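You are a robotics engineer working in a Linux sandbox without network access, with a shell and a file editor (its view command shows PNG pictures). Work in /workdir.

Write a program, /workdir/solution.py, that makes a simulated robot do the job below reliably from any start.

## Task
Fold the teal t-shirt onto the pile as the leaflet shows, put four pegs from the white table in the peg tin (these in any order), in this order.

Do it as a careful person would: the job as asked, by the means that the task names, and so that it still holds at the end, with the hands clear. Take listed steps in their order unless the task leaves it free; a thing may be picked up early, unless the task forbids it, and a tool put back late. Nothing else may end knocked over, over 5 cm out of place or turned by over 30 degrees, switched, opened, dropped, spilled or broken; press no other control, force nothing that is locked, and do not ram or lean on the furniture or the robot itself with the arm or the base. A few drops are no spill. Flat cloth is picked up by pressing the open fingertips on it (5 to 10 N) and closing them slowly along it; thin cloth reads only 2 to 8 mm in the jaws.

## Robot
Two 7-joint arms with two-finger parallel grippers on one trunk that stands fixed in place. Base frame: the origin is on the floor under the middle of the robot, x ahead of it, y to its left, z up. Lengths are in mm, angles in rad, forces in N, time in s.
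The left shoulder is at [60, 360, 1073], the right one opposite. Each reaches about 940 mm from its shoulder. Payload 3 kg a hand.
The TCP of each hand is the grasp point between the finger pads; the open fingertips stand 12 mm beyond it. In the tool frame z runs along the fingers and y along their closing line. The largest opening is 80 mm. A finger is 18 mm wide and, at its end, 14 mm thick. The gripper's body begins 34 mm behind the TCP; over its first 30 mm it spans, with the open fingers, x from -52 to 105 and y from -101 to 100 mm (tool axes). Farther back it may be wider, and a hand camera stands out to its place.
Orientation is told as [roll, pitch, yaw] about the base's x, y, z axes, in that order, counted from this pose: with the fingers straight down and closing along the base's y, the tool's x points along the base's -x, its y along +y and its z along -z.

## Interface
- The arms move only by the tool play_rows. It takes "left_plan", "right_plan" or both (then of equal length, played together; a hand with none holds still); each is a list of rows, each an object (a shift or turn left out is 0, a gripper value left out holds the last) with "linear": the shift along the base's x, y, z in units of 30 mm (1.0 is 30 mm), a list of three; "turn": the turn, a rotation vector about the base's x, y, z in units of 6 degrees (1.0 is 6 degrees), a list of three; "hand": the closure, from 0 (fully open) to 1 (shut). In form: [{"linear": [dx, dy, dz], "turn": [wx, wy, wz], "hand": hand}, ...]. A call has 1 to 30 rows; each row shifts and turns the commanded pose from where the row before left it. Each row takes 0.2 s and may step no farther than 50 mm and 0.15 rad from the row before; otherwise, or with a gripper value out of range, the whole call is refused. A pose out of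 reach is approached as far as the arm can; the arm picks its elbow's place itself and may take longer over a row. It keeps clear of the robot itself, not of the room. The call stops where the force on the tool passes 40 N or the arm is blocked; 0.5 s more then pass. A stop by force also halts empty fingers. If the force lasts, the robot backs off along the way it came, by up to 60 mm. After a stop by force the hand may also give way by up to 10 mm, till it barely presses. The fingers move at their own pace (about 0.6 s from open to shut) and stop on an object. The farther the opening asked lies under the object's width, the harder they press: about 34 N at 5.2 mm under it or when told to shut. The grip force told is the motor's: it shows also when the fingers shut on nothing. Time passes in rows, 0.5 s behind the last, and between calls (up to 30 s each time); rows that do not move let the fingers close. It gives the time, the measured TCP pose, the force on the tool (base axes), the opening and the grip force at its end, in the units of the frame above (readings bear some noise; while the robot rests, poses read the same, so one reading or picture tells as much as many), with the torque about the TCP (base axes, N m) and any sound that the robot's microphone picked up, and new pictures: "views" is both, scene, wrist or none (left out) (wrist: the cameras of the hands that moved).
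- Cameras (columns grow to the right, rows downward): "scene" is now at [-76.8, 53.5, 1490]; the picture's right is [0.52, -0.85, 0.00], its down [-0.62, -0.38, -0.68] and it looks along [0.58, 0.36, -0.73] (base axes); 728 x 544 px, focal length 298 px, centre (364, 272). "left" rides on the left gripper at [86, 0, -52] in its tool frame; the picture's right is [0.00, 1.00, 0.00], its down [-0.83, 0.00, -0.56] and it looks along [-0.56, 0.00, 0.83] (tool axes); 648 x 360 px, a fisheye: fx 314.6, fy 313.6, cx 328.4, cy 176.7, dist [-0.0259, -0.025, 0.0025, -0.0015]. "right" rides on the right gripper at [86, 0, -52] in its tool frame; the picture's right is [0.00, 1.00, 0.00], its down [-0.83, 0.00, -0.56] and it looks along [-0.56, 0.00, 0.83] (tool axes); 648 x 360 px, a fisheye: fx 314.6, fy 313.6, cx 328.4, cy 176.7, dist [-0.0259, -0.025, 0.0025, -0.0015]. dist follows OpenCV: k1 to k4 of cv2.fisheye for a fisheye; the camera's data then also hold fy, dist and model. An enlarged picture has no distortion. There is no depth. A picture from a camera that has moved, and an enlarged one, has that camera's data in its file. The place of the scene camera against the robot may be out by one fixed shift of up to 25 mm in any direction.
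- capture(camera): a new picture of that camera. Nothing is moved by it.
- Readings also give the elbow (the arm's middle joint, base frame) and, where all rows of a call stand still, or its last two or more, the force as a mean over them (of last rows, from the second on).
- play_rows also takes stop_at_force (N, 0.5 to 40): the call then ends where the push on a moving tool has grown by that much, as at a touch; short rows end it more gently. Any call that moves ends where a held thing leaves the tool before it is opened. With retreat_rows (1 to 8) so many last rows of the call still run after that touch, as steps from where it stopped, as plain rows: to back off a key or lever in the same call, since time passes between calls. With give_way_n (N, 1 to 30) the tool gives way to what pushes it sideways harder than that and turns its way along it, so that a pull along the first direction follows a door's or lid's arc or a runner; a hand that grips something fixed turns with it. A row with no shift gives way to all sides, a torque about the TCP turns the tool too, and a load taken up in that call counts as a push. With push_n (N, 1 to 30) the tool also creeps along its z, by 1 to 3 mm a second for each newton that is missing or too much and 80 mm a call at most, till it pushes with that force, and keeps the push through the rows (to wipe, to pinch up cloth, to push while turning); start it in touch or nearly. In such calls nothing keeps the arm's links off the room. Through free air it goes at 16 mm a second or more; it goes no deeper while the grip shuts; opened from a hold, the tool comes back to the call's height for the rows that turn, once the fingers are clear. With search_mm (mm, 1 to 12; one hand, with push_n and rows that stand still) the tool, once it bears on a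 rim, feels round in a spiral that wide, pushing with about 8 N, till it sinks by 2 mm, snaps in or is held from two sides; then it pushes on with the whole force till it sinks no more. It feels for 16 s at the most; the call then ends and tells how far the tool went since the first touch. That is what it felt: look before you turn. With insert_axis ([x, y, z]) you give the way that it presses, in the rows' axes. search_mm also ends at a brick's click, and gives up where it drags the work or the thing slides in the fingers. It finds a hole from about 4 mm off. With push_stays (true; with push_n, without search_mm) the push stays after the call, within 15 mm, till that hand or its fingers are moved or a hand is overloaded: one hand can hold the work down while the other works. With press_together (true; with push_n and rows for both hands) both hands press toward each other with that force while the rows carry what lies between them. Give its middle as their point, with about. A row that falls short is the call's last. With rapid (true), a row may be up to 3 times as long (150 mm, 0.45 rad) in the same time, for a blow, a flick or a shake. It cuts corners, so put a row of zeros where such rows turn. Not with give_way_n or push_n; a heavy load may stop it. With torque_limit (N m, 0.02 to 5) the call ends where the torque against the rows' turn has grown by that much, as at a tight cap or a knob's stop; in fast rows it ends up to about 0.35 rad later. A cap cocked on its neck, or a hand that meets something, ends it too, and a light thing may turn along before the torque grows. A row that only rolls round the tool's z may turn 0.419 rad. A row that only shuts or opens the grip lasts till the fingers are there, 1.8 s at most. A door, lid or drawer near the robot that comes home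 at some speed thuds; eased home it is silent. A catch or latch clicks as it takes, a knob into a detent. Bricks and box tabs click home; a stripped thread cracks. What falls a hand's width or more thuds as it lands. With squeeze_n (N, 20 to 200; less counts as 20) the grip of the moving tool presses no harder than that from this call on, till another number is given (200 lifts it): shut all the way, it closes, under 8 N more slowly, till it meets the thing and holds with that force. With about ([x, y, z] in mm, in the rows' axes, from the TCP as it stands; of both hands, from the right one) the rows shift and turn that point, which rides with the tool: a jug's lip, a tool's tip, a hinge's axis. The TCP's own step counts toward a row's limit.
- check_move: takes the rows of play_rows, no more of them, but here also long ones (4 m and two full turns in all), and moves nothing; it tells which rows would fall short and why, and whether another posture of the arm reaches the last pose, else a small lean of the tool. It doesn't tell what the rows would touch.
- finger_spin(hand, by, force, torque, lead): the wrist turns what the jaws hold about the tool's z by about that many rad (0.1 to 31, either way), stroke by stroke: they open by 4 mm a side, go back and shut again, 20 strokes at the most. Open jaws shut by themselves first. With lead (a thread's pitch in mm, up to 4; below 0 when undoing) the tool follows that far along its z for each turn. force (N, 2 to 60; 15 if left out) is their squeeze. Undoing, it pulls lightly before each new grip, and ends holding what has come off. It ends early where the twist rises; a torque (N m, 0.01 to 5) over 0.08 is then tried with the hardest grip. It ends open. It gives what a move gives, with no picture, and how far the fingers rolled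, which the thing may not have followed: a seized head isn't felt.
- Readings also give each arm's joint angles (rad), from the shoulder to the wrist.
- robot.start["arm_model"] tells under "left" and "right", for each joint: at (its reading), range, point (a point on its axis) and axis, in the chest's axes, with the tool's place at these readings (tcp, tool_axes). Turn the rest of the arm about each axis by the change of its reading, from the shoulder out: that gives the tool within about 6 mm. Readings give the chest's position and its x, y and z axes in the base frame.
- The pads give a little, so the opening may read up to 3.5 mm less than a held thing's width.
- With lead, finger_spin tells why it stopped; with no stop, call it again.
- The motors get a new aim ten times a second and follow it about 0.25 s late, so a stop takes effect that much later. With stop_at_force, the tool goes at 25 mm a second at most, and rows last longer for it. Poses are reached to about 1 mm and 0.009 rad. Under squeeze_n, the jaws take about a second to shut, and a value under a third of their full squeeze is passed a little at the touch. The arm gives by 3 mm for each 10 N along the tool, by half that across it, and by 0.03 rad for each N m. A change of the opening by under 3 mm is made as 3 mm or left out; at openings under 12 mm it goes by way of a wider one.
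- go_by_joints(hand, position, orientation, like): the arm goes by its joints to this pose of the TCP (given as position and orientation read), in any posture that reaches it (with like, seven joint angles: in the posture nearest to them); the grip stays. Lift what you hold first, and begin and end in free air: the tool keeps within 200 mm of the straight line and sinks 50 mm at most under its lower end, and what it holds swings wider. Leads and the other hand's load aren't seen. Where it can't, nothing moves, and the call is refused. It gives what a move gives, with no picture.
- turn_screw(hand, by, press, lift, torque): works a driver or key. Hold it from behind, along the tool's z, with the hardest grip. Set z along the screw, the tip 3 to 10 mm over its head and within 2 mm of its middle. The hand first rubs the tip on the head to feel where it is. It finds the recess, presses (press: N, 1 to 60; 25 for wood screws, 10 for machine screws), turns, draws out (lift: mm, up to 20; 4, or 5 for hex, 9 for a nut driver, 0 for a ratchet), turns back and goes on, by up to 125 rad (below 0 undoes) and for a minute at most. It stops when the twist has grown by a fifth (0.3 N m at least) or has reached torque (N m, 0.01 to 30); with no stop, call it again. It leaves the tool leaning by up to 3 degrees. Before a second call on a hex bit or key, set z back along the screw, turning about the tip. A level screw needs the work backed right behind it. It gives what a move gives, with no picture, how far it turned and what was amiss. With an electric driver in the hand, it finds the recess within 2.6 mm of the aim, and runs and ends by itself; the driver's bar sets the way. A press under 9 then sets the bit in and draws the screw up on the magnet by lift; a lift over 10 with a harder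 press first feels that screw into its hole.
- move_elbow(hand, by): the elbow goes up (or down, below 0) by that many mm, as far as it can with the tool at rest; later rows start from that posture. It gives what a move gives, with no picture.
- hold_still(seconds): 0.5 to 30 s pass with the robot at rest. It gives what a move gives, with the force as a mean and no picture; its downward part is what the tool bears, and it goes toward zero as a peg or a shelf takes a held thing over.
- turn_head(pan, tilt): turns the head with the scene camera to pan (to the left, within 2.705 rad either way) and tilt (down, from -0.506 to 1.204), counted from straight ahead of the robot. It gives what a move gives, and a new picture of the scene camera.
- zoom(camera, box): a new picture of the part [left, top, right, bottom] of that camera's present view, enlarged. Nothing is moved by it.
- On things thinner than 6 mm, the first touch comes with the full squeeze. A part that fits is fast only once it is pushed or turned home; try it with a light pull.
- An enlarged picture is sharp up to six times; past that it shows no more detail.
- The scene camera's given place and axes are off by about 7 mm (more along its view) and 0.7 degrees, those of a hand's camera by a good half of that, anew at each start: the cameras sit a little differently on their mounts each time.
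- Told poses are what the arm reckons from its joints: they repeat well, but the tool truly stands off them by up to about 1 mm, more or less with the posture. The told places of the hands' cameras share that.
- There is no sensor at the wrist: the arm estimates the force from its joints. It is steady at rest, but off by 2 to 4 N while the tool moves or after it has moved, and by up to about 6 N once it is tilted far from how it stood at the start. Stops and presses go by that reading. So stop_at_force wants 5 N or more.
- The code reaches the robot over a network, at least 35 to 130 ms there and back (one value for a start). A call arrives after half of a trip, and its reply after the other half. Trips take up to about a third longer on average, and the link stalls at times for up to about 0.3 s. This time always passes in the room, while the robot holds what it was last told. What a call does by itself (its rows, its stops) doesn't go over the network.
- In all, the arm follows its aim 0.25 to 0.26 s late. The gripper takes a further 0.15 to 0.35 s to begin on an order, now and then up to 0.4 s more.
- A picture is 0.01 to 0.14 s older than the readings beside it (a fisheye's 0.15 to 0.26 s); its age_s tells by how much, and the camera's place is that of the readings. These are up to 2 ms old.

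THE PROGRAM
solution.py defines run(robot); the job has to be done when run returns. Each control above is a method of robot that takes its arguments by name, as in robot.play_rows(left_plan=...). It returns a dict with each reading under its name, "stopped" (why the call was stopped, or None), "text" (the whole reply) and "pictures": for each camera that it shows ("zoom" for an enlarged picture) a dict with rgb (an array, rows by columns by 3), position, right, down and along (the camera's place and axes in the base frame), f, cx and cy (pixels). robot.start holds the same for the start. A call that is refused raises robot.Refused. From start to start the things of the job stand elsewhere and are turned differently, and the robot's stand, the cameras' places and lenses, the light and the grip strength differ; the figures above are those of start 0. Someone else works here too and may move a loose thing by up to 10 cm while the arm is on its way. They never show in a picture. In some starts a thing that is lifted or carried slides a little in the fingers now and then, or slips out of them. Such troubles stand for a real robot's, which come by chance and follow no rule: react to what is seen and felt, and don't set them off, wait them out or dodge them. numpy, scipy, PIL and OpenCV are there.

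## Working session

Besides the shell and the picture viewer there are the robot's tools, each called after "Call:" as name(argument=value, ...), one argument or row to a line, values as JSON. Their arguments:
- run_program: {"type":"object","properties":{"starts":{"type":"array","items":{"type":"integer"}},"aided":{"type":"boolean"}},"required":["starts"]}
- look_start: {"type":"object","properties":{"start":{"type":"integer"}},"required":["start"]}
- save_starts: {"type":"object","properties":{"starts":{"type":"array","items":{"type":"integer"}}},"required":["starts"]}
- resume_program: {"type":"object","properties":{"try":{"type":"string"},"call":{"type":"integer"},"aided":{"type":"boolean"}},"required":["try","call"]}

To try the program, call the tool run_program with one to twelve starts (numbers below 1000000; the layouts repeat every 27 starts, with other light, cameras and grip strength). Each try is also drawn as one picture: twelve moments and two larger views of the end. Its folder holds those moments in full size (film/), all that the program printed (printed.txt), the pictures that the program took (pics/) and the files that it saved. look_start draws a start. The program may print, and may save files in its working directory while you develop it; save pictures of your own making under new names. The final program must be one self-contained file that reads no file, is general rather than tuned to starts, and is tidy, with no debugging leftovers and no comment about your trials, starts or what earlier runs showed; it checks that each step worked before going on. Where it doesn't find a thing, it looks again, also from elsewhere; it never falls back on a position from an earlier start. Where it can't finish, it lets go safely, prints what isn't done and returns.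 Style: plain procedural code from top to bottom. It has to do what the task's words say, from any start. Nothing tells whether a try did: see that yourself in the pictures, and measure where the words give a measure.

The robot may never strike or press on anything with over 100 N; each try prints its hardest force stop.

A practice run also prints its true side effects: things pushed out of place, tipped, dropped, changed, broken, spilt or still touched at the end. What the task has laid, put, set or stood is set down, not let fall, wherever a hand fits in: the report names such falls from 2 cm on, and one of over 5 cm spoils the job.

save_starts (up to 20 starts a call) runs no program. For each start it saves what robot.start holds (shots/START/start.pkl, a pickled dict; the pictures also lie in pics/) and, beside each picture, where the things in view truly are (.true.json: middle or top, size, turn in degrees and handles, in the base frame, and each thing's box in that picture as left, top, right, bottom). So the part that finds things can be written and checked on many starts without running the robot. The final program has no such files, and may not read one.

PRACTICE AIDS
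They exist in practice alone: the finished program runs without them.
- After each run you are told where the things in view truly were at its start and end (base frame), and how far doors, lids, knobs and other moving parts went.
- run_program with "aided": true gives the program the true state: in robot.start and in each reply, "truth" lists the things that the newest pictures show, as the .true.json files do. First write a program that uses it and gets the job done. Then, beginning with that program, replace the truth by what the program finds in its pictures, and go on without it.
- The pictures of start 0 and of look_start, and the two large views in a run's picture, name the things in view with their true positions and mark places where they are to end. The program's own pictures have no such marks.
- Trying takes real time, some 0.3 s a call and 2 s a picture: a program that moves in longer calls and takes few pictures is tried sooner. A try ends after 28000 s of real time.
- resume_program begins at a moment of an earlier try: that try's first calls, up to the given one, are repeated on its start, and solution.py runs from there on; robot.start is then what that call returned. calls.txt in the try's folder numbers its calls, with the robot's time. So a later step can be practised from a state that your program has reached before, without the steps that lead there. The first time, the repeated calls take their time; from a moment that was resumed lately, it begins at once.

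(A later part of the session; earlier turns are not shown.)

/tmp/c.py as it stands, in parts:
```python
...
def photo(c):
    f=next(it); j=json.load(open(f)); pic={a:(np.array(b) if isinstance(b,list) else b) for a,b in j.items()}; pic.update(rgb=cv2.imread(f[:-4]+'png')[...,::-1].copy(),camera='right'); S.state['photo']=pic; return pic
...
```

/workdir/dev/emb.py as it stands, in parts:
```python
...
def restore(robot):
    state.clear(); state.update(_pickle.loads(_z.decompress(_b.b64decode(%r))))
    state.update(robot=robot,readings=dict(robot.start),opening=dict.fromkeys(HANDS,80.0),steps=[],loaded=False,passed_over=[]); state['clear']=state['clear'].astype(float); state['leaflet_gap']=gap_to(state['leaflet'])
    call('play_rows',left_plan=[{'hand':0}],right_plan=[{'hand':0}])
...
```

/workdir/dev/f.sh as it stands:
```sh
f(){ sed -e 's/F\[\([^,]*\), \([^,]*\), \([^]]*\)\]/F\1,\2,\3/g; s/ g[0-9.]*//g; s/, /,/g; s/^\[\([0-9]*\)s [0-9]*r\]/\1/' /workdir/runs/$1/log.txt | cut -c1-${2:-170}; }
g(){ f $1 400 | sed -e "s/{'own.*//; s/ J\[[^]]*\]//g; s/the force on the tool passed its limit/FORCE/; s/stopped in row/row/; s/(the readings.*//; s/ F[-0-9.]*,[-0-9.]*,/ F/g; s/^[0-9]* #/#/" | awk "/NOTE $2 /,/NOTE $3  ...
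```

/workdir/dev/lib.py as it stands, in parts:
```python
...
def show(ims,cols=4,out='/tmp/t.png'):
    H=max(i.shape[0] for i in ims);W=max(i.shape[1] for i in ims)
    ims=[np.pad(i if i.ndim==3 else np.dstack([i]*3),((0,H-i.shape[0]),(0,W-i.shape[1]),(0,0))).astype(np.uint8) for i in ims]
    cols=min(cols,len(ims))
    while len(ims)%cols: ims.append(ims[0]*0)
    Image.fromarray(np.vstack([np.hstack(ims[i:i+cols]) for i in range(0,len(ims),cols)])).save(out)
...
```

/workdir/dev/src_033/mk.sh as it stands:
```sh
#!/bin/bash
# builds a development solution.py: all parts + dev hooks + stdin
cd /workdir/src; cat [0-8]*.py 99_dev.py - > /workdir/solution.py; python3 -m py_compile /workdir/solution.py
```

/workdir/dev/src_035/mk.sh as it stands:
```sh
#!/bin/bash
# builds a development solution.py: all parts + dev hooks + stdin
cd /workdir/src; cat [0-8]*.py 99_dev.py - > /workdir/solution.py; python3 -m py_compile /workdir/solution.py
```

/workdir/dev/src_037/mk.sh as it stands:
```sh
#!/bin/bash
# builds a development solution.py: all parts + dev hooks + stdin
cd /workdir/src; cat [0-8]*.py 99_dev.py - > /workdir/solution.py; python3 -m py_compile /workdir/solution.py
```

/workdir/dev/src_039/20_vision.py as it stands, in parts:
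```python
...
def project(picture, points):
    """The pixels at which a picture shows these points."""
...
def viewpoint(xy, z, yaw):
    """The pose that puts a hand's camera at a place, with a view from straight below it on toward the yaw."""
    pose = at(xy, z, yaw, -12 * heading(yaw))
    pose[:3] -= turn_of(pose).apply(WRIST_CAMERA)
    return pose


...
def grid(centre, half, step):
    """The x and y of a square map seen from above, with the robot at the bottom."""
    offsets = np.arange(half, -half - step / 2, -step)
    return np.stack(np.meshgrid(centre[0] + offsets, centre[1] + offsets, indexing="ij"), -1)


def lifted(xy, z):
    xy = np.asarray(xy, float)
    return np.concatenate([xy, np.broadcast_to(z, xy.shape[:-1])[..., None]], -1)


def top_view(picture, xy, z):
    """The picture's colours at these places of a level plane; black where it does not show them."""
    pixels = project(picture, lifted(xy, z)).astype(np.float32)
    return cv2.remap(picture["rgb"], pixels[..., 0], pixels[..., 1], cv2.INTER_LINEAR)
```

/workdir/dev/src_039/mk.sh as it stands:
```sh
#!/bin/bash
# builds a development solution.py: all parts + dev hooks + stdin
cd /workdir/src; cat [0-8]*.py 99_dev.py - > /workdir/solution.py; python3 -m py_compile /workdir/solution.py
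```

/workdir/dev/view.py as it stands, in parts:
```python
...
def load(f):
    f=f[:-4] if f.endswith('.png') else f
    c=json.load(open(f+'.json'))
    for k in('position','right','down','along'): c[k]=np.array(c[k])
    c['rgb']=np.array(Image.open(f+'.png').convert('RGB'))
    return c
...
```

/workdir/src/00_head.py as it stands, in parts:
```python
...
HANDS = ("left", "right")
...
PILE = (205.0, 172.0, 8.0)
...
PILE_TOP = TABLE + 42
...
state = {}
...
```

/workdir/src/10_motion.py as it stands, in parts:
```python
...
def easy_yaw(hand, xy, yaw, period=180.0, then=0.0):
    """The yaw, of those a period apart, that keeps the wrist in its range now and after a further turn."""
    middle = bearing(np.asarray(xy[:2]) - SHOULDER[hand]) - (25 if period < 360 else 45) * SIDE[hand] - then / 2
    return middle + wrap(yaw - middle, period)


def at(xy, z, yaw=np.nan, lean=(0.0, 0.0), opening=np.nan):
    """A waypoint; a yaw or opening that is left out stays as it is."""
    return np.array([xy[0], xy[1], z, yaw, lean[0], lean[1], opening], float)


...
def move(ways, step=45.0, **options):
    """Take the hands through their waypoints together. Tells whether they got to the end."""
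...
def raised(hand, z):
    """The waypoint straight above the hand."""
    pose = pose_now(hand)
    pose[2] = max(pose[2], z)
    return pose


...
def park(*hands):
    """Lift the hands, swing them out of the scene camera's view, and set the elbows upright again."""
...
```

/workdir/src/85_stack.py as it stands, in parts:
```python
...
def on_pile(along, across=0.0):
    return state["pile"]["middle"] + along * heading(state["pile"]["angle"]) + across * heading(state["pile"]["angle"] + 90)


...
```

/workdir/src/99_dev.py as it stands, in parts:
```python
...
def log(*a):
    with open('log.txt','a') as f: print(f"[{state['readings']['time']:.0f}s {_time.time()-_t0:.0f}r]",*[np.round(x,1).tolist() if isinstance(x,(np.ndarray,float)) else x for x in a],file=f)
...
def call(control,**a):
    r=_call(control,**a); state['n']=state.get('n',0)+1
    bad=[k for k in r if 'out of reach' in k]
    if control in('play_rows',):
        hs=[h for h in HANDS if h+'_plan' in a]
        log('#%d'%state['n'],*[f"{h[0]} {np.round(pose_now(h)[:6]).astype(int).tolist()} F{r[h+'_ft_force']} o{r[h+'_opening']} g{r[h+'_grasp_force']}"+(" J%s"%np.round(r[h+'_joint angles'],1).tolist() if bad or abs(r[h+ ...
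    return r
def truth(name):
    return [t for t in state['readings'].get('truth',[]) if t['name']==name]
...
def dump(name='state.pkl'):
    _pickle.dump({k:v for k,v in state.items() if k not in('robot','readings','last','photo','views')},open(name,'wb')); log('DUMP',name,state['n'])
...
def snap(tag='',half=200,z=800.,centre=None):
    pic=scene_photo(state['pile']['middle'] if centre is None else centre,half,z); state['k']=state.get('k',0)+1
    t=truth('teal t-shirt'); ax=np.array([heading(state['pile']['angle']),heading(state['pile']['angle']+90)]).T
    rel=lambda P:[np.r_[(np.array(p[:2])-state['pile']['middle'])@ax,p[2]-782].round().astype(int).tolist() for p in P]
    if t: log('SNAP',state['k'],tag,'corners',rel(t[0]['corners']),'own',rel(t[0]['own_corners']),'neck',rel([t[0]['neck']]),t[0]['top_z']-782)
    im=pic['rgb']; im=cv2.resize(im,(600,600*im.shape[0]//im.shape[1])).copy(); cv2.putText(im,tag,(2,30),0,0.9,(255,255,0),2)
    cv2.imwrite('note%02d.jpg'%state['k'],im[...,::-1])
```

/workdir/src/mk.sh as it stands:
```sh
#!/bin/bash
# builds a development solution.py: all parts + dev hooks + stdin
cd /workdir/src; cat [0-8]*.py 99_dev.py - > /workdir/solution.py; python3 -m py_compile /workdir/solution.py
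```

View /tmp/t.png

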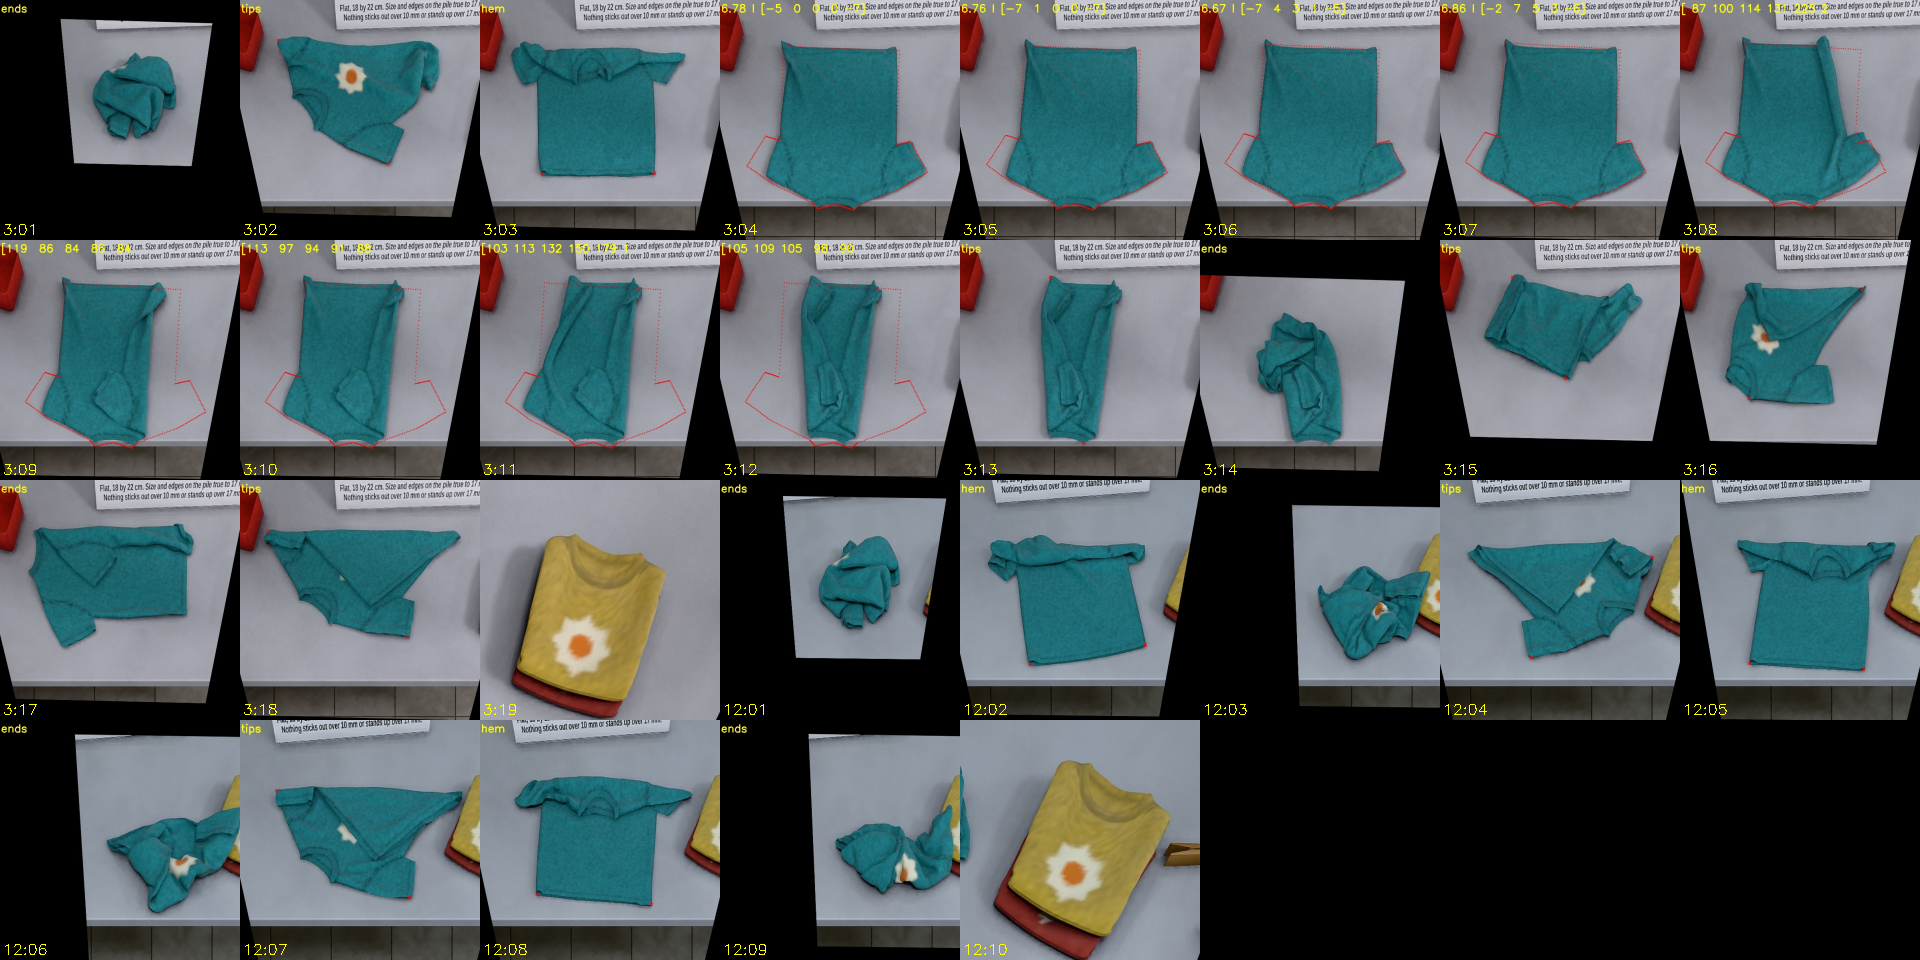

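```bash
cd /workdir/dev; . ./f.sh; g 048_start12 2 3 190; echo; g 048_start12 8 9 190 | tail -12; echo; g 048_start3 7 11 150
```

```text
132 NOTE 2 0 hem 
#102 l [570,136,880,-81,0,0] F-0.1 o28.3 
#104 l [570,125,784,-81,0,0] F0.4 o24.3 
#105 l [570,126,754,-81,0,0] F4.7 o24.2 
#106 l [570,126,755,-81,0,0] F5.3 o2.3 
#107 l [569,126,764,-81,0,0] F-0.1 o2.3 
#108 r [622,-180,880,100,0,0] F0.4 o28.3 
#110 r [622,-168,783,99,0,0] F-0.8 o24.4 
#111 r [623,-168,754,99,0,0] F4.6 o24.3 
#112 r [623,-168,755,99,0,0] F2.8 o2.5 
#113 r [620,-169,764,100,0,0] F-0.2 o2.5 
#114 l [647,145,1201,-90,0,0] F-0.9 o2.3 r [648,-144,1202,90,0,0] F-0.3 o2.3 
#115 l [647,155,1200,-90,0,0] F-0.7 o2.3 r [647,-154,1200,90,0,0] F-0.9 o2.3 
#116 l [648,157,1200,-90,0,0] F-0.8 o2.3 r [648,-157,1200,90,0,0] F-0.6 o2.3 
#118 l [597,117,793,-40,0,0] F0.0 o2.1 r [750,-14,792,140,0,0] F0.1 o2.3 
#119 l [593,133,775,-37,0,0] F0.4 o2.1 r [753,8,774,143,0,0] F0.0 o2.3 
#120 l [593,133,775,-37,0,0] F0.2 o32.1 r [754,8,774,143,0,0] F-0.6 o32.4 
#121 l [593,133,879,-37,0,0] F-0.1 o32.1 r [753,7,880,143,0,0] F-1.4 o32.4 
#124 r [593,147,881,-38,0,0] F-1.0 o28.3 
#126 r [604,132,783,-37,0,0] F-0.3 o24.4 
#127 r [603,132,755,-38,0,0] F4.2 o24.4 
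#128 r [602,132,755,-38,1,0] F4.6 o2.3 
#129 r [602,131,763,-38,0,0] F-0.5 o2.3 
#130 r [612,-75,787,35,0,0] F0.6 o2.3 
#131 l [754,24,881,-145,0,0] F-0.8 o28.1 
#133 l [755,-7,860,-145,3,-2] F-0.6 o24.1  left hand out of reach,approarow 2 (row 2: the arm would meet the other arm; short by 35.0 mm and 0.07 rad)
#134 l [755,-7,860,-145,3,-2] F-0.6 o24.1  left hand out of reach,approarow 1 (row 1: the arm would meet the other arm; short by 5.0 mm and 0.0 rad)
#135 l [755,-7,860,-145,3,-2] F-0.6 o24.1  left hand out of reach,approarow 1 (row 1: the arm would meet the other arm; short by 14.0 mm and 0.017 rad)
#136 l [755,-7,859,-145,3,-2] F-0.1 o32.1 
#137 l [754,-7,880,-145,3,-2] F0.0 o32.1 
#138 l [755,-12,880,-145,3,-2] F-0.4 o28.1  left hand out of reach,approarow 2 (row 2: the arm would meet the other arm; short by 24.0 mm and 0.017 rad)
#140 l [755,-12,880,-145,3,-2] F-0.4 o28.1  left hand out of reach,approarow 1 (row 1: the arm would meet the other arm; short by 34.0 mm and 0.105 rad)
#141 l [755,-12,880,-145,3,-2] F-0.3 o28.1  left hand out of reach,approarow 1 (row 1: the arm would meet the other arm; short by 6.0 mm and 0.017 rad)
#142 l [755,-12,880,-145,3,-2] F-0.3 o28.1  left hand out of reach,approarow 1 (row 1: the arm would meet the other arm; short by 14.0 mm and 0.035 rad)
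#143 l [755,-12,880,-145,3,-2] F-0.3 o32.1 
#144 l [755,-12,880,-145,3,-2] F-0.4 o32.1 
#145 l [755,-12,880,-145,3,-2] F-0.3 o28.1  left hand out of reach,approarow 2 (row 2: the arm would meet the other arm; short by 41.0 mm and 0.105 rad)
#147 l [755,-12,880,-145,3,-2] F-0.3 o31.1  left hand out of reach,approarow 1 (row 1: the arm would meet the other arm; short by 34.0 mm and 0.105 rad)
#148 l [755,-12,880,-145,3,-2] F-0.3 o31.1  left hand out of reach,approarow 1 (row 1: the arm would meet the other arm; short by 6.0 mm and 0.017 rad)
#149 l [755,-12,880,-145,3,-2] F-0.4 o31.1  left hand out of reach,approarow 1 (row 1: the arm would meet the other arm; short by 14.0 mm and 0.035 rad)
#150 l [755,-12,880,-145,3,-2] F-0.4 o31.1 
#151 l [755,-12,880,-145,3,-2] F-0.3 o31.1 
#154 r [707,-150,820,35,0,0] F-0.4 o2.3 
#155 r [707,-150,820,35,0,0] F-0.3 o32.4 
#156 r [707,-150,880,35,0,0] F-0.5 o32.4 
235 NOTE 3 0 ends 

#404 l [753,-11,880,-145,3,-2] F0.2 o31.9 
#405 l [753,-11,880,-145,3,-2] F0.2 o31.9 
#406 l [753,-11,880,-145,3,-2] F0.2 o27.8  left hand out of reach,approarow 2 (row 2: the arm would meet the other arm; short by 37.0 mm and 0.052 rad)
#408 l [753,-11,880,-145,3,-2] F0.2 o30.8  left hand out of reach,approarow 1 (row 1: the arm would meet the other arm; short by 31.0 mm and 0.052 rad)
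#409 l [753,-12,880,-145,3,-2] F0.4 o30.8  left hand out of reach,approarow 1 (row 1: the arm would meet the other arm; short by 5.0 mm and 0.0 rad)
#410 l [753,-12,880,-145,3,-2] F0.6 o30.8  left hand out of reach,approarow 1 (row 1: the arm would meet the other arm; short by 15.0 mm and 0.017 rad)
#411 l [753,-12,880,-145,3,-2] F0.6 o30.8 
#412 l [753,-12,880,-145,3,-2] F0.7 o30.8 
#415 r [707,-150,820,35,0,0] F-1.0 o2.3 
#416 r [707,-150,820,35,0,0] F-1.2 o32.2 
#417 r [707,-151,880,35,0,0] F-0.3 o32.2 
671 NOTE 9 0 ends 

367 NOTE 7 [629.0,5.5,176.7] 6.9 l [-2,7,5,3,-6] 
#229 r [766,-169,881,15,0,0] F-0.8 o28.3 
#231 r [834,-144,783,15,6,2] F-0.6 o24.2 
#232 r [834,-144,755,15,6,2] F2.4 o24.2 
#233 r [834,-143,756,15,6,2] F2.3 o3.1 
#234 r [833,-144,764,15,6,1] F-1.2 o3.1 
377 flap 47.7 12.9
#235 r [838,-56,772,15,15,6] F-1.2 o3.1 
#236 r [838,-56,772,15,15,6] F-1.5 o26.0 
#237 r [839,-56,881,15,12,5] F-2.9 o26.0 
387 NOTE 8 [629.0,5.5,176.7] [87,100,114,131,225,215,146] 
#241 r [511,-212,880,-3,0,0] F-2.1 o29.1 
#243 r [543,-209,784,-3,0,0] F0.8 o24.2 
#244 r [544,-209,755,-3,0,0] F2.2 o23.9 
#245 r [544,-209,755,-3,0,0] F4.1 o2.1 
#246 r [542,-210,764,-3,0,0] F-2.1 o2.1 
396 flap 130.1 299.3
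#247 r [527,50,779,-3,0,0] F0.5 o2.1 
#248 r [527,50,780,-3,0,0] F-0.5 o26.3 
#249 r [526,50,880,-3,0,0] F-1.6 o26.3 
409 NOTE 9 [629.0,5.5,176.7] [119,86,84,86,84,86,87] 
#253 r [767,-171,881,15,0,0] F-2.9 o29.1 
#255 r [829,-109,784,15,7,3] F-1.6 o24.2 
#256 r [830,-109,757,15,8,3] F8.1 o24.2 
#257 r [830,-108,757,15,8,3] F8.0 o1.8 
#258 r [828,-111,761,15,8,2] F-0.9 o1.8 
421 flap 15.0 19.9
#259 r [829,-89,772,15,8,3] F-2.6 o1.8 
#260 r [830,-89,772,15,8,3] F-2.7 o26.0 
#261 r [828,-89,880,15,7,2] F-2.2 o26.0 
431 NOTE 10 [629.0,5.5,176.7] [113,97,94,91,88,87,85] 
#265 l [782,156,881,-15,0,0] F-0.3 o28.3 
#267 l [865,143,783,-16,17,-4] F0.1 o24.2 
#268 l [864,142,757,-16,17,-4] F7.5 o24.2 
#269 l [864,142,756,-16,17,-5] F7.8 o2.1 
#270 l [863,142,762,-16,16,-4] F0.5 o2.1 
442 flap 60.2 -0.8
#271 l [844,31,772,-16,20,-8] F2.5 o2.1 
#272 l [844,31,773,-16,20,-8] F0.9 o26.0 
#273 l [844,30,880,-16,16,-7] F-0.4 o26.0 
452 NOTE 11 [629.0,5.5,176.7] [103,113,132,150,179,198,144] 
```

```bash
cd /workdir/runs; cat > /tmp/p.py <<'E'
import re,glob,ast
for d in sorted(glob.glob('/workdir/runs/04[3-8]_*')):
    try: L=open(d+'/log.txt').read().split('\n')
    except: continue
    loaded=False
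    for i,l in enumerate(L):
        if 'MISFIT' in l: loaded=True
        if 'dock' in l: loaded=False
        if ' PILE ' in l:
            side=l.split(' PILE ')[1].split()[0]
            if side!='0': continue
            seg=[x for x in L[max(0,i-7):i] if re.search(r'r \[\d+, -?\d+, 7[56]\d',x)]
            print(d[-11:],'L' if loaded else 'u',*[re.search(r'r (\[[^]]*\])',x).group(1)+re.search(r'F\[[^]]*\]',x).group(0)+('STOP' if 'limit' in x else '') for x in seg])
E
python3 /tmp/p.py; python3 - <<'E'
import pickle
s=pickle.load(open('/workdir/shots/22/start.pkl','rb'))
for j in s['arm_model']['right']['joints'] if 'joints' in s['arm_model']['right'] else [s['arm_model']['right']]: print(j)
E
sed -n '316,320p' 048_start22/calls.txt | cut -c1-700
```

```text
045_start13 L [430, -400, 756, 5, 0, 0]F[0.7, 1.6, 1.6] [498, -393, 757, 8, 0, 0]F[-0.2, -0.7, -0.6]
045_start13 L [410, -407, 756, 5, 17, 2]F[3.3, 3.0, 0.8] [493, -393, 757, 8, 20, 3]F[2.1, 1.6, -2.5]
045_start15 L [395, -210, 757, -22, 0, 0]F[-0.6, 0.9, 0.8] [466, -231, 757, -23, 0, 0]F[-1.4, -0.5, 0.4]
045_start15 L [382, -230, 757, -14, 20, -5]F[0.5, 2.5, 2.4] [459, -237, 758, -19, 19, -6]F[-1.7, 4.0, 1.2]
045_start19 L [375, -244, 757, -13, 18, -5]F[2.3, -0.3, 2.7] [594, -225, 757, -27, 18, -9]F[1.1, -0.6, 1.6]STOP
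045_start19 L [575, -202, 757, -26, 18, -9]F[0.8, -0.4, 1.6] [642, -221, 757, -30, 17, -10]F[0.3, -0.1, 1.7]
/045_start2 L [375, -351, 757, -16, 14, -6]F[-0.8, 1.3, 0.5] [648, -351, 757, -30, 17, -10]F[-1.6, 1.2, 0.7] [675, -352, 757, -32, 17, -11]F[-1.5, -0.2, 0.1]
045_start25 L [334, -646, 757, -10, 20, -3]F[2.0, 0.7, 0.2] [416, -668, 757, -4, 20, -1]F[-0.9, -1.3, -1.4]
/045_start4 L [375, -462, 757, 1, 16, 2]F[-0.8, -1.2, -0.5] [491, -443, 757, 0, 20, 0]F[-1.2, -1.6, -1.8]
/045_start5 L [361, -323, 757, -13, 14, -5]F[-3.4, 0.5, 0.6] [560, -344, 758, -22, 18, -8]F[-3.7, -2.9, 1.8]
/045_start7 L [457, -409, 758, 22, 19, 7]F[0.7, 0.6, 0.9] [543, -353, 756, 14, 19, 5]F[-1.2, -1.5, 1.2]
/045_start8 u [388, -299, 757, 4, 0, 0]F[-0.4, 0.2, -0.2] [429, -293, 757, 2, 0, 0]F[-0.5, 0.0, -0.9]
/045_start8 L [511, -366, 757, -25, 0, 0]F[0.1, 0.0, -2.3] [674, -482, 758, -28, 0, 0]F[-2.1, 1.1, -1.7]
048_start13 L [437, -422, 760, 14, 20, 5]F[2.9, 1.2, 1.1] [490, -398, 763, 11, 20, 4]F[-4.3, -1.1, 9.1]
048_start16 L [497, -551, 760, 25, 18, 8]F[1.1, -2.1, 1.3] [554, -525, 760, 27, 18, 9]F[1.4, -3.0, 0.4]
048_start18 L [388, -366, 761, 8, 15, 3]F[-1.2, -0.5, 0.5] [611, -313, 760, -4, 20, -2]F[-3.0, -1.0, 1.5]
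/048_start2 L [344, -430, 760, -3, 13, 1]F[-1.1, -0.2, 0.2] [604, -369, 760, -25, 17, -9]F[-1.7, 0.5, 0.5] [676, -351, 760, -32, 17, -11]F[-2.2, 0.4, 0.8]
/048_start2 L [651, -542, 760, 47, 14, 15]F[-0.2, -0.5, 0.7] [690, -503, 760, 44, 14, 14]F[-1.3, -0.5, -0.3]
/048_start2 L [656, -538, 760, 47, 14, 15]F[-0.3, 0.1, 0.5] [688, -503, 760, 45, 14, 14]F[-0.4, -0.8, 0.1]
/048_start2 L [655, -537, 760, 47, 14, 15]F[-1.3, -0.9, 1.3] [688, -502, 760, 45, 14, 15]F[-1.0, -1.2, 0.8]
/048_start2 L [655, -537, 760, 47, 13, 15]F[-0.4, -0.2, -0.5] [688, -502, 760, 45, 14, 14]F[-1.9, -0.6, 0.0]
048_start21 L [374, -400, 759, 5, 15, 2]F[-1.2, -0.1, -0.5] [469, -371, 760, -2, 20, -1]F[-2.2, -0.8, -1.0]
048_start22 L [466, -403, 759, 2, 20, 1]F[0.4, -0.1, -0.9] [533, -386, 764, -3, 20, -1]F[-0.1, -1.8, 0.7]STOP
048_start23 L [576, -546, 760, 3, 20, 1]F[-1.4, 0.2, -1.2] [628, -552, 761, 6, 20, 2]F[-1.2, 0.7, -0.3]
/048_start6 u [456, -277, 757, 11, 0, 0]F[0.5, -0.1, 1.1] [491, -269, 757, 9, 0, 0]F[-0.7, -0.3, -1.2]
/048_start6 L [485, -443, 760, -13, 20, -5]F[0.4, -0.9, 1.4] [573, -464, 760, -6, 20, -2]F[-1.1, -0.3, 0.4]
/048_start8 L [403, -381, 760, -17, 16, -6]F[-1.8, 1.5, -1.9] [476, -408, 764, -19, 19, -7]F[-0.9, 1.3, -1.6]STOP
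/048_start8 L [455, -395, 760, -16, 19, -5]F[-2.5, 1.1, -1.8] [495, -408, 763, -17, 19, -6]F[-2.0, 0.3, -1.5]STOP
/048_start8 L [471, -460, 760, -17, 19, -6]F[-1.7, 0.0, 0.1] [513, -469, 763, -18, 19, -7]F[-2.5, -0.1, -1.3]STOP
/048_start8 L [490, -464, 760, -17, 19, -6]F[-1.8, -0.6, -0.9] [537, -472, 763, -18, 19, -7]F[-1.9, 1.1, -3.0]STOP
/048_start9 u [358, -328, 756, 3, 0, 0]F[1.2, 0.8, -1.1] [399, -322, 757, 1, 0, 0]F[1.2, -2.0, -1.4]
/048_start9 L [401, -398, 760, -17, 15, -5]F[0.9, -2.7, -1.6] [447, -415, 762, -17, 18, -6]F[1.5, -2.0, -0.9]STOP
/048_start9 L [418, -406, 759, -16, 17, -5]F[2.0, -0.7, -0.7] [464, -420, 762, -17, 19, -6]F[-0.1, -0.6, -2.2]STOP
/048_start9 L [435, -413, 760, -15, 18, -5]F[0.6, -1.1, 0.7] [493, -430, 764, -17, 20, -6]F[1.1, -0.8, -0.8]STOP
/048_start9 L [464, -424, 760, -14, 20, -5]F[0.4, -2.3, -1.8] [525, -441, 761, -17, 19, -6]F[1.5, -1.0, -3.2]STOP
{'at': [0.20525, 0.20438, 0.0754, 1.81828, -0.01466, 1.11963, 0.28885], 'range': [[-2.86234, 2.86234], [-1.72788, 1.72788], [-2.86234, 2.86234], [0.10472, 3.03687], [-2.86234, 2.86234], [-0.57596, 3.12414], [-3.64774, 2.07694]], 'point': [[60.0, -360.0, 0.0], [60.0, -360.0, 0.0], [122.8, -346.9, 309.4], [200.4, -324.4, 292.7], [566.8, -217.9, 199.5], [566.8, -217.9, 199.5], [651.1, -192.9, 92.4]], 'axis': [[0.0, 0.0, 1.0], [-0.2039, 0.979, 0.0], [0.1987, 0.0414, 0.9792], [-0.2755, 0.9612, 0.0153], [0.8632, 0.2543, -0.4362], [-0.2817, 0.9595, 0.0021], [-0.0007, 0.0019, -1.0]], 'slides': [False, False, False, False, False, False, False], 'tcp': [651.0, -192.7, -7.6], 'tool_axes': [[-1.0, 0.0034, 0.0007], [0.0034, 1.0, 0.0019], [-0.0007, 0.0019, -1.0]]}
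316 542.8 s zoom
317 545.6 s play_rows
318 548.6 s play_rows
319 551.9 s play_rows
320 554.0 s play_rows
```

```bash
cd /workdir/dev; . ./f.sh; g 048_start13 11 13 170; cat x.sh xlib.py r.sh; cat /tmp/x2.py; for d in /workdir/runs/048*; do echo $d $(grep -E "NOTE" $d/log.txt | grep -o "top_z': [0-9.]*" | cut -d' ' -f2 | tail -5); done
```

```text
324 NOTE 11 0 
#212 l [435,120,900,-90,0,-12] F1.3 o34.0 r [433,-119,899,90,0,12] F-1.3 o80.0 
#213 l [434,70,850,-90,0,-12] F0.5 o34.0 r [435,-71,850,90,0,12] F-0.5 o80.0 
#214 l [436,70,787,-90,5,-12] F1.3 o54.0 r [430,-70,787,90,5,12] F0.1 o54.0 
#215 l [438,70,758,-90,5,-12] F9.2 o53.8 r [431,-70,757,90,5,12] F8.2 o54.0 
#216 l [440,70,760,-90,5,-12] F11.9 o5.9 r [431,-69,757,90,5,12] F5.9 o6.7 
#217 l [434,70,765,-90,5,-12] F2.8 o5.7 r [430,-71,767,90,5,12] F-1.1 o6.3 
#218 l [387,-280,1037,-78,3,-16] F0.6 o5.5 r [422,-415,1037,102,-4,16] F0.0 o6.3 
341 HANG 12 [[373.0,-315.0,1033.0],[404.0,-382.0,1036.0],[384.0,-304.0,960.0],[430.0,-399.0,971.0]]
#220 l [585,-239,824,-77,-8,-19] F0.8 o5.5 r [619,-374,825,102,-15,14] F-1.8 o6.3 
#221 l [585,-239,824,-78,-8,-19] F-1.1 o53.5 r [620,-375,824,102,-15,14] F0.8 o53.5 
#222 l [664,-221,837,-78,3,-17] F0.1 o53.5 r [697,-356,838,102,-4,16] F-2.6 o53.5 
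#223 l [654,-171,1002,-78,3,-16] F1.8 o53.5 r [708,-406,1002,102,-4,17] F0.0 o53.5 
#226 r [531,-417,1032,12,-12,-3] F0.3 o53.5 
#228 r [570,-215,1032,193,12,2] F-1.1 o53.5 
373 TRUE 13 corners [[103,-64,789],[103,88,791],[-100,85,801],[-89,-94,801]] own [[98,28,802],[95,-6,801],[-3,48,801],[10,-57,801]] neck [[89,9,803]] 825.0 yellow [] []
373 NOTE 14 
373 ONPILE edges [-1.0,-1.6,-11.0,-6.2] bulges [1.0,2.6,0.0,2.2] askew 1.5 bare 7.0 creased 2.2
373 MISFIT 77.5
#234 r [518,-191,820,-72,6,-19] F1.1 o79.6 
#235 r [518,-190,760,-72,6,-19] F-0.9 o79.6 
#236 r [578,-276,759,-80,3,-20] F1.1 o79.6 
#237 r [572,-246,901,-80,0,0] F0.5 o79.6 
391 PILE 270 [587.4,-383.1] 14.0 [([582.0,-373.0,771.0],-82.0)]
#241 r [436,-420,820,14,19,5] F0.5 o79.6 
#242 r [437,-422,760,14,20,5] F1.1 o79.6 
#243 r [490,-398,763,11,20,4] F9.1 o79.6 
#244 r [462,-404,897,11,0,0] F-0.7 o79.6 
411 PILE 0 [616.3,-369.3] 14.0 []
411 AFTER shirt_onto_pile hem [746.0,0.0] edge [381.0,0.0] home [616.3,-374.5] 8.0 pile [616.3,-369.3] 14.0
411 NOTE 15 
411 DUMP state.pkl 248
411 AFTER pegs_into_tin hem [746.0,0.0] edge [381.0,0.0] home [616.3,-374.5] 8.0 pile [616.3,-369.3] 14.0
#!/bin/bash
# x.sh run script params
cd /workdir/dev; (python3 emb.py $1; cat $2; echo "$3") | ../src/mk.sh
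import numpy as np, time, cv2, pickle
from scipy.spatial.transform import Rotation as Rot
TABLE=740.0
class G: pass
g=G()
def log(*a):
    with open('log.txt','a') as f: print(*a,file=f)
def setup(robot):
    g.robot=robot; g.now=dict(robot.start); g.t0=time.time(); g.n=0
def note(r):
    for k,v in r.items():
        if k!='pictures': g.now[k]=v
    return r
def pos(h): return np.array(g.now[h+'_position'],float)
def rot(h): return Rot.from_euler('xyz',g.now[h+'_orientation'])
def RY(yaw=0,pitch=0,roll=0): return Rot.from_euler('xyz',[roll,pitch,yaw],degrees=True)
def status(tag=''):
    n=g.now
    log(f"[{n['time']:.1f}s real {time.time()-g.t0:.0f}] {tag}", '|'.join(f"{h[0]} {np.round(pos(h)).astype(int).tolist()} {np.round(np.degrees(n[h+'_orientation'])).astype(int).tolist()} F{n[h+'_ft_force']} o{n[h+'_opening']} g{n[h+'_grasp_force']}" for h in('left','right')), n.get('stopped') or '')
def shirt():
    for t in g.now.get('truth',[]):
        if t['name']=='teal t-shirt': return t
def path_rows(h,way,counts):
    p,R=pos(h),rot(h); rows=[]
    for (q,S,hand),n in zip(way,counts):
        q=p if q is None else np.array(q,float); S=R if S is None else S
        w=(S*R.inv()).as_rotvec()
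        for i in range(n):
            row={'linear':((q-p)/30/n).tolist(),'turn':(np.degrees(w)/6/n).tolist()}
            if hand is not None: row['hand']=float(hand)
            rows.append(row)
        p,R=q,S
    return rows
def counts_for(h,way,step):
    p,R=pos(h),rot(h); out=[]
    for q,S,hand in way:
        q=p if q is None else np.array(q,float); S=R if S is None else S
        out.append(max(1,int(np.ceil(np.linalg.norm(q-p)/step-1e-6)),int(np.ceil((S*R.inv()).magnitude()/0.14))))
        p,R=q,S
    return out
def move(left=None,right=None,step=45,views='none',tag='',**kw):
    ways={h:([tuple(w)+(None,)*(3-len(w)) for w in way]) for h,way in(('left',left),('right',right)) if way is not None}
    counts=np.max([counts_for(h,w,step) for h,w in ways.items()],axis=0)
    plans={h:path_rows(h,w,counts) for h,w in ways.items()}
    n=int(sum(counts))
    for i in range(0,n,30):
        r=note(g.robot.play_rows(**{h+'_plan':p[i:i+30] for h,p in plans.items()},views=views if i+30>=n else 'none',**kw))
        bad=[k+': '+str(v) for k,v in r.items() if 'out of reach' in k]
        if r['stopped'] or bad: log('   TEXT',bad); break
    status(tag)
    return r
def play(left=None,right=None,tag='',**kw):
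    a={}
    if left is not None:a['left_plan']=left
    if right is not None:a['right_plan']=right
    r=note(g.robot.play_rows(**a,**kw)); status(tag); return r
def project(c,P):
    P=np.asarray(P,float)-c['position']
    x,y,z=P@c['right'],P@c['down'],P@c['along']
    if c.get('model')=='fisheye':
        r=np.hypot(x,y)+1e-9; t=np.arctan2(r,z); k=c['dist']
        d=t*(1+k[0]*t**2+k[1]*t**4+k[2]*t**6+k[3]*t**8)
        return np.stack([c['cx']+c['f']*d*x/r,c['cy']+c['fy']*d*y/r],-1)
    return np.stack([c['cx']+c['f']*x/z,c['cy']+c['f']*y/z],-1)
def snap(cam='scene'):
    r=note(g.robot.capture(camera=cam)); c=r['pictures'][cam]
    if cam=='scene': g.scene=c
    return c
def zoom_at(P,rad,tag=''):
    if not hasattr(g,'scene'): snap()
    c=g.scene; u=project(c,P); d=(np.array(P)-c['position'])@c['along']; s=rad*c['f']/d
    box=[max(0,int(u[0]-s*4/3)),max(0,int(u[1]-s)),min(728,int(u[0]+s*4/3)),min(544,int(u[1]+s))]
    r=note(g.robot.zoom(camera='scene',box=box))
    t=shirt(); log('  zoom',tag,t and (t['own_corners'],t['neck'],t['top_z'],t['lies_open'],t.get('face','')))
    return r['pictures']['zoom']
def pinch(h,xy,yaw,z=TABLE,opening=40,above=60,push=7,n=6,R=None):
    R=RY(yaw) if R is None else R
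    c=1-opening/80
    move(**{h:[([xy[0],xy[1],z+12+above],R,c)]},tag='above')
    move(**{h:[([xy[0],xy[1],z+12+8],R,c)]},tag='near')
    play(**{h:[{'hand':c}]*2+[{'hand':c+(1-c)*(i+1)/n} for i in range(n)]+[{'hand':1}]*2},push_n=push,tag='pinch')

def grab(left=None,right=None,opening=40,above=50,press=751.0,n=5,z=TABLE):
    hs={h:v for h,v in(('left',left),('right',right)) if v is not None}
    c=1-opening/80
    move(**{h:[([p[0],p[1],z+12+above],R,c)] for h,(p,R) in hs.items()},tag='above')
    move(**{h:[([p[0],p[1],z+12+10],R,c),([p[0],p[1],z+12+3],R,c),([p[0],p[1],press],R,c),(None,None,c)]+[(None,None,c+(1-c)*(i+1)/n) for i in range(n)]+[(None,None,1)] for h,(p,R) in hs.items()},tag='grab')
def top(c,x0=330,x1=930,y0=-400,y1=400,z=TABLE+3,s=1.0):
    X,Y=np.meshgrid(np.arange(x1,x0,-s),np.arange(y1,y0,-s),indexing='ij')
    u=project(c,np.stack([X,Y,np.full_like(X,z)],-1)).astype(np.float32)
    return cv2.remap(c['rgb'],u[...,0],u[...,1],cv2.INTER_LINEAR)
def own(i): return np.array(shirt()['own_corners'][i])
HOME={'left':([430,520,1100],[-0.3,-0.42,-0.1,2.42,-0.05,1.13,-0.4]),'right':([430,-520,1100],[-0.3,-0.42,-0.1,2.42,-0.05,1.13,-0.4])}
def park(h):
    r=note(g.robot.go_by_joints(hand=h,position=HOME[h][0],orientation=[0,0,0],like=HOME[h][1])); status('park '+str(g.now[h+'_joint angles']))
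def both(f): return {'left':f(1),'right':f(-1)}
def grab1(left=None,right=None,opening=36,above=40,press=752.0,z=TABLE,**kw):
    hs={h:v for h,v in(('left',left),('right',right)) if v is not None}
    c=1-opening/80
    move(**{h:[([p[0],p[1],z+12+above],R,c),([p[0],p[1],z+12+10],R,c),([p[0],p[1],z+12+3],R,c),([p[0],p[1],press],R,c)] for h,(p,R) in hs.items()},tag='down',views='wrist')
    play(**{h:[{'hand':1}] for h in hs},tag='shut',views='wrist',**kw)
def unit(v): return np.array(v,float)/np.linalg.norm(v)

def arc(p,q,height,z0=760,z1=762,n=8):
    p=np.array(p[:2],float);q=np.array(q[:2],float)
    return [np.r_[p+(q-p)*(1-np.cos(t))/2,z0+(z1-z0)*t/np.pi+height*np.sin(t)] for t in np.linspace(0,np.pi,n+1)[1:]]
def letgo(*hs,opening=36,up=900):
    play(**{h:[{'hand':1-opening/80}] for h in hs},tag='open')
    move(**{h:[(pos(h)+[0,0,25],None),([*pos(h)[:2],up],None)] for h in hs})
def clear(*hs):
    move(**{h:[([430,520*(1 if h=='left' else -1),1050],RY(0))] for h in hs})
def tilt(R,ax,deg): return Rot.from_rotvec(np.radians(deg)*np.array(ax,float))*R
def teal_points(c,z=745,x0=280,x1=815,y0=-330,y1=350):
    im=top(c,x0,x1,y0,y1,z).astype(float)+4
    m=((im[...,0]<0.62*im[...,1])&(im[...,0]<0.62*im[...,2])).astype(np.uint8)
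    m=cv2.morphologyEx(m,cv2.MORPH_OPEN,np.ones((3,3)))
    n,l,st,_=cv2.connectedComponentsWithStats(m); i,j=np.nonzero(l==1+np.argmax(st[1:,4]))
    return np.c_[x1-i,y1-j].astype(float)
cd /workdir/dev; . ./f.sh; r=$(ls ../runs | tail -1); date +%T; f $r 250 | sed -e 's/ J\[[^]]*\]//g; s/ F[-0-9.]*,[-0-9.]*,/ F/g; s/corners.*own/own/' | grep -E "^[0-9]* (end|SNAP|ONPILE|TRUE|#[5-9] |#10 )"; python3 notes.py $r ${1:-380} '0,10' 5
def run(robot):
    restore(robot); state['v']=dict(V,snap=True); turn_onto_pile(WAY); misfit_on_pile()
/workdir/runs/048_start12 808.0 762.0 773.0 813.0 773.0
/workdir/runs/048_start13 953.0 788.0 788.0 825.0 824.0
/workdir/runs/048_start16 930.0 781.0 781.0 827.0 827.0
/workdir/runs/048_start18 935.0 780.0 780.0 827.0 828.0
/workdir/runs/048_start2 865.0 782.0 777.0 822.0 822.0
/workdir/runs/048_start21 927.0 785.0 785.0 832.0 832.0
/workdir/runs/048_start22 957.0 792.0 786.0 817.0 816.0
/workdir/runs/048_start23 1001.0 787.0 781.0 834.0 834.0
/workdir/runs/048_start3 782.0 787.0 768.0 763.0 766.0
/workdir/runs/048_start6 1005.0 798.0 797.0 846.0 846.0
/workdir/runs/048_start8 935.0 784.0 780.0 835.0 837.0
/workdir/runs/048_start9 841.0 792.0 792.0 832.0 828.0
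```

```bash
cd /workdir/dev; cat emb.py lib.py | head -70; cat > /tmp/x3.py <<'E'
def stereo(tag):
    pics=[]
    for a,c in((-90,-45),(-90,45),(10,45),(10,-45)):
        yaw=easy_yaw("right",on_pile(a,c),state['pile']['angle'],360)
        move({"right":[raised("right",960),viewpoint(on_pile(a,c),PILE_TOP+270,yaw)]},step=50)
        call('hold_still',seconds=0.5)
        pics.append(photo("right"))
    t=truth('teal t-shirt'); log('SNAP',tag,t[0]['top_z'] if t else None,t[0]['corners'] if t else None)
    _pickle.dump((pics,state['mounts'],state['pile']),open('stereo_%s.pkl'%tag,'wb'))
    park('right'); snap(tag)
def pat(places,z,opening=80,lean=0):
    for a,c,turn in places:
        p=on_pile(a,c); yaw=easy_yaw('right',p,state['pile']['angle']+turn)
        move({'right':[raised('right',860),at(p,860,yaw,opening=opening),at(p,PILE_TOP+z+25)]})
        move({'right':[at(p,PILE_TOP+z)]},step=8)
    move({'right':[raised('right',900)]})
def run(robot):
    restore(robot); state['pile']=dict(state['pile'],middle=np.array(MID),angle=ANG)
    park(*HANDS); stereo('a')
    pat([(85,-55,0),(85,55,0)],26,30); stereo('b')
    pat([(85,-55,90),(85,55,90),(85,0,0),(40,0,0)],18,40); stereo('c')
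E
. ./f.sh; f 048_start13 200 | grep -E ' PILE |dock'
```

```text
import sys,pickle,zlib,base64,glob,numpy as np
d='/workdir/runs/'+sys.argv[1]; s=pickle.load(open(d+'/state.pkl','rb'))
p=sorted(glob.glob(d+'/pile*.pkl'))
if p and len(sys.argv)<3: s['pile']=pickle.load(open(p[0],'rb'))['pile']
s['overview']=dict(s['overview'],rgb=np.zeros(s['overview']['rgb'].shape,np.uint8))
s={k:v for k,v in s.items() if k in('mounts','white','edge','inward','ends','leaflet','hem','home','tin','pile','overview','clear')}
s['clear']=s['clear'].astype(np.uint8) if s['clear'].max()<256 else s['clear'].clip(0,255).astype(np.uint8)
print('''import zlib as _z,base64 as _b
def restore(robot):
    state.clear(); state.update(_pickle.loads(_z.decompress(_b.b64decode(%r))))
    state.update(robot=robot,readings=dict(robot.start),opening=dict.fromkeys(HANDS,80.0),steps=[],loaded=False,passed_over=[]); state['clear']=state['clear'].astype(float); state['leaflet_gap']=gap_to(state['leaflet'])
    call('play_rows',left_plan=[{'hand':0}],right_plan=[{'hand':0}])
'''%base64.b64encode(zlib.compress(pickle.dumps(s),9)))
import glob,pickle,json,re,sys,os
src=''.join(open(f).read() for f in sorted(glob.glob('/workdir/src/[0-8]*.py')))
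exec(compile(src,'parts','exec'),globals())
from PIL import Image
def zero(): state['mounts']={c:np.zeros(6) for c in('scene','left','right')}
def loadsv(s):
    d=pickle.load(open(sorted(glob.glob(f'/workdir/runs/0[23][0-9]_start{s}/data.pkl'))[0],'rb'))
    for c in d['shots']: c['rgb']=cv2.imdecode(c.pop('png'),1)
    return d
def things(s):
    th={}
    for f in glob.glob(f'/workdir/shots/{s%27}/pics/*.true.json'):
        for t in json.load(open(f))['things']: th[(t['name'],tuple(t.get('centre',t.get('top'))))]=t
    return list(th.values())
def show(ims,cols=4,out='/tmp/t.png'):
    H=max(i.shape[0] for i in ims);W=max(i.shape[1] for i in ims)
    ims=[np.pad(i if i.ndim==3 else np.dstack([i]*3),((0,H-i.shape[0]),(0,W-i.shape[1]),(0,0))).astype(np.uint8) for i in ims]
    cols=min(cols,len(ims))
    while len(ims)%cols: ims.append(ims[0]*0)
    Image.fromarray(np.vstack([np.hstack(ims[i:i+cols]) for i in range(0,len(ims),cols)])).save(out)
zero()
294 dock [560.0,-320.0] 8.0 0
309 PILE 180 [559.1,-378.1] 10.0 [([562.0,-375.0,771.0],-80.0),([572.0,-376.0,750.0],-82.0)]
324 PILE 90 [550.6,-316.4] 12.0 []
391 PILE 270 [587.4,-383.1] 14.0 [([582.0,-373.0,771.0],-82.0)]
411 PILE 0 [616.3,-369.3] 14.0 []
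```

```bash
cd /workdir/dev; sed -i "s/; state\['pile'\]=dict(state\['pile'\],middle=np.array(MID),angle=ANG)//" /tmp/x3.py; ./x.sh 048_start13 /tmp/x3.py ''
```

```text
(no output)
```

Call:
resume_program(
  try="048_start13",
  call=223,
  aided=true,
)

```text
start 13: the program ran to its end; ended at 430 s after 60 calls; force stops 0; side effects: child pile was pushed out of place; picture: runs/049_start13/film.png
truly, at the start (base frame, mm): teal t-shirt middle [646.0, -5.0, 763.0], its own corners (two of the hem, then the upper outer ends) [[617.0, -12.0, 751.0], [610.0, -33.0, 741.0], [696.0, -52.0, 741.0], [551.0, 39.0, 741.0]], the middle of its top edge [690.0, 40.0, 742.0], 22% lying open; peg middle [473.0, 431.0, 748.0], turned 121.0 degrees; peg middle [568.0, -638.0, 748.0], turned 177.0 degrees; peg middle [515.0, -191.0, 748.0], turned -159.0 degrees; peg middle [685.0, 508.0, 748.0], turned -30.0 degrees; leaflet middle [903.0, -48.0, 873.0], turned -87.0 degrees; folded yellow t-shirt middle [619.0, -372.0, 771.0], turned -82.0 degrees; folded red t-shirt middle [621.0, -375.0, 750.0], turned -85.0 degrees
truly, at the end (base frame, mm): teal t-shirt middle [542.0, -317.0, 794.0], its own corners (two of the hem, then the upper outer ends) [[639.0, -270.0, 796.0], [646.0, -297.0, 791.0], [538.0, -269.0, 801.0], [572.0, -369.0, 802.0]], the middle of its top edge [638.0, -289.0, 796.0], 26% lying open; peg middle [564.0, 486.0, 748.0], turned 15.0 degrees; peg tin inside top [922.0, 506.0, 744.0], turned -97.0 degrees; peg middle [568.0, -638.0, 748.0], turned 177.0 degrees; peg middle [473.0, 431.0, 748.0], turned 121.0 degrees; peg middle [685.0, 508.0, 748.0], turned -30.0 degrees
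```

```bash
cd /workdir/dev; . ./f.sh; r=$(ls ../runs | tail -1); f $r 150 | grep -E "SNAP|,8[01][0-9],|,79[0-9],"
```

```text
372 SNAP a 825.0 [[665.0,-358.0,789.0],[633.0,-209.0,791.0],[435.0,-254.0,801.0],[483.0,-427.0,801.0]]
375 SNAP 1 a corners [[103,-64,7],[103,88,9],[-100,85,19],[-89,-94,19]] own [[98,28,20],[95,-6,19],[-3,48,19],[10,-57,19]] neck [[89,9,21]] 43.0
380 #19 r [646,-352,808,12,0,0] F2.4,1.0,-0.6 o30.4 
384 #21 r [622,-245,808,12,0,0] F0.6,-0.3,2.7 o30.4 
395 SNAP b 816.0 [[662.0,-368.0,791.0],[633.0,-208.0,787.0],[435.0,-254.0,801.0],[483.0,-427.0,801.0]]
397 SNAP 2 b corners [[98,-74,9],[103,89,5],[-100,85,19],[-89,-94,19]] own [[98,26,17],[95,-6,17],[-3,48,19],[10,-57,19]] neck [[89,8,19]] 34.0
402 #38 r [645,-352,803,102,0,0] F1.7,1.0,5.0 o40.5 
406 #40 r [623,-244,801,102,0,0] F1.6,-0.1,4.6 o39.7 
411 #42 r [634,-299,800,12,0,0] F1.7,0.3,4.8 o39.7 
414 #44 r [590,-308,803,12,0,0] F2.1,-1.3,8.1 o39.7 
425 SNAP c 816.0 [[662.0,-371.0,786.0],[633.0,-208.0,786.0],[434.0,-254.0,801.0],[484.0,-427.0,801.0]]
430 SNAP 3 c corners [[98,-77,4],[103,89,4],[-101,85,19],[-88,-94,19]] own [[96,27,14],[97,-1,9],[-2,49,19],[10,-56,20]] neck [[91,9,14]] 34.0
```

```bash
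cd /workdir/dev; cat > t_stereo.py <<'E'
from lib import *
def heights(f):
    pics,state['mounts'],state['pile']=pickle.load(open(f,'rb'))
    pl=grid([0,0],140,1.0); xy=on_pile(pl[...,:1],pl[...,1:]); zs=np.arange(738,850,1.0); cost=[]
    for z in zs:
        v=[top_view(p,xy,z).astype(np.float32).sum(-1) for p in pics]
        v=[np.log(a+10) for a in v]; v=[cv2.GaussianBlur(a,(0,0),0.7)-cv2.GaussianBlur(a,(0,0),4) for a in v]
        cost.append(cv2.GaussianBlur(np.var(v,axis=0),(0,0),3.5))
    h=zs[np.argmin(cost,0)]; h=ndimage.median_filter(h,5)
    px=project(pics[2],lifted(xy,h)).astype(np.float32); im=cv2.remap(pics[2]['rgb'],px[...,0],px[...,1],cv2.INTER_LINEAR)
    return h,im,pl
ims=[]
for f in sorted(glob.glob('/workdir/runs/%s/stereo_*.pkl'%sys.argv[1])):
    h,im,pl=heights(f); inside=(np.abs(pl)<[92,75]).all(-1)
    print(f[-8:],np.percentile(h[inside],[5,25,50,75,95,99,100])-782)
    col=cv2.applyColorMap(((h-782).clip(0,50)*5.1).astype(np.uint8),cv2.COLORMAP_TURBO)[...,::-1]
    r=cv2.resize(cv2.imread(f.rsplit('/',1)[0]+'/note%02d.jpg'%(len(ims)//3+1))[...,::-1],(480,420))
    ims+=[cv2.resize(im,(420,420)),cv2.resize(col,(420,420)),r]
show(ims,3)
E
python3 t_stereo.py 049_start13
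```

```text
eo_a.pkl [-44. -11.  22.  28.  67.  67.  67.]
eo_b.pkl [-44.   1.  21.  27.  67.  67.  67.]
eo_c.pkl [-44.  11.  19.  25.  67.  67.  67.]
```

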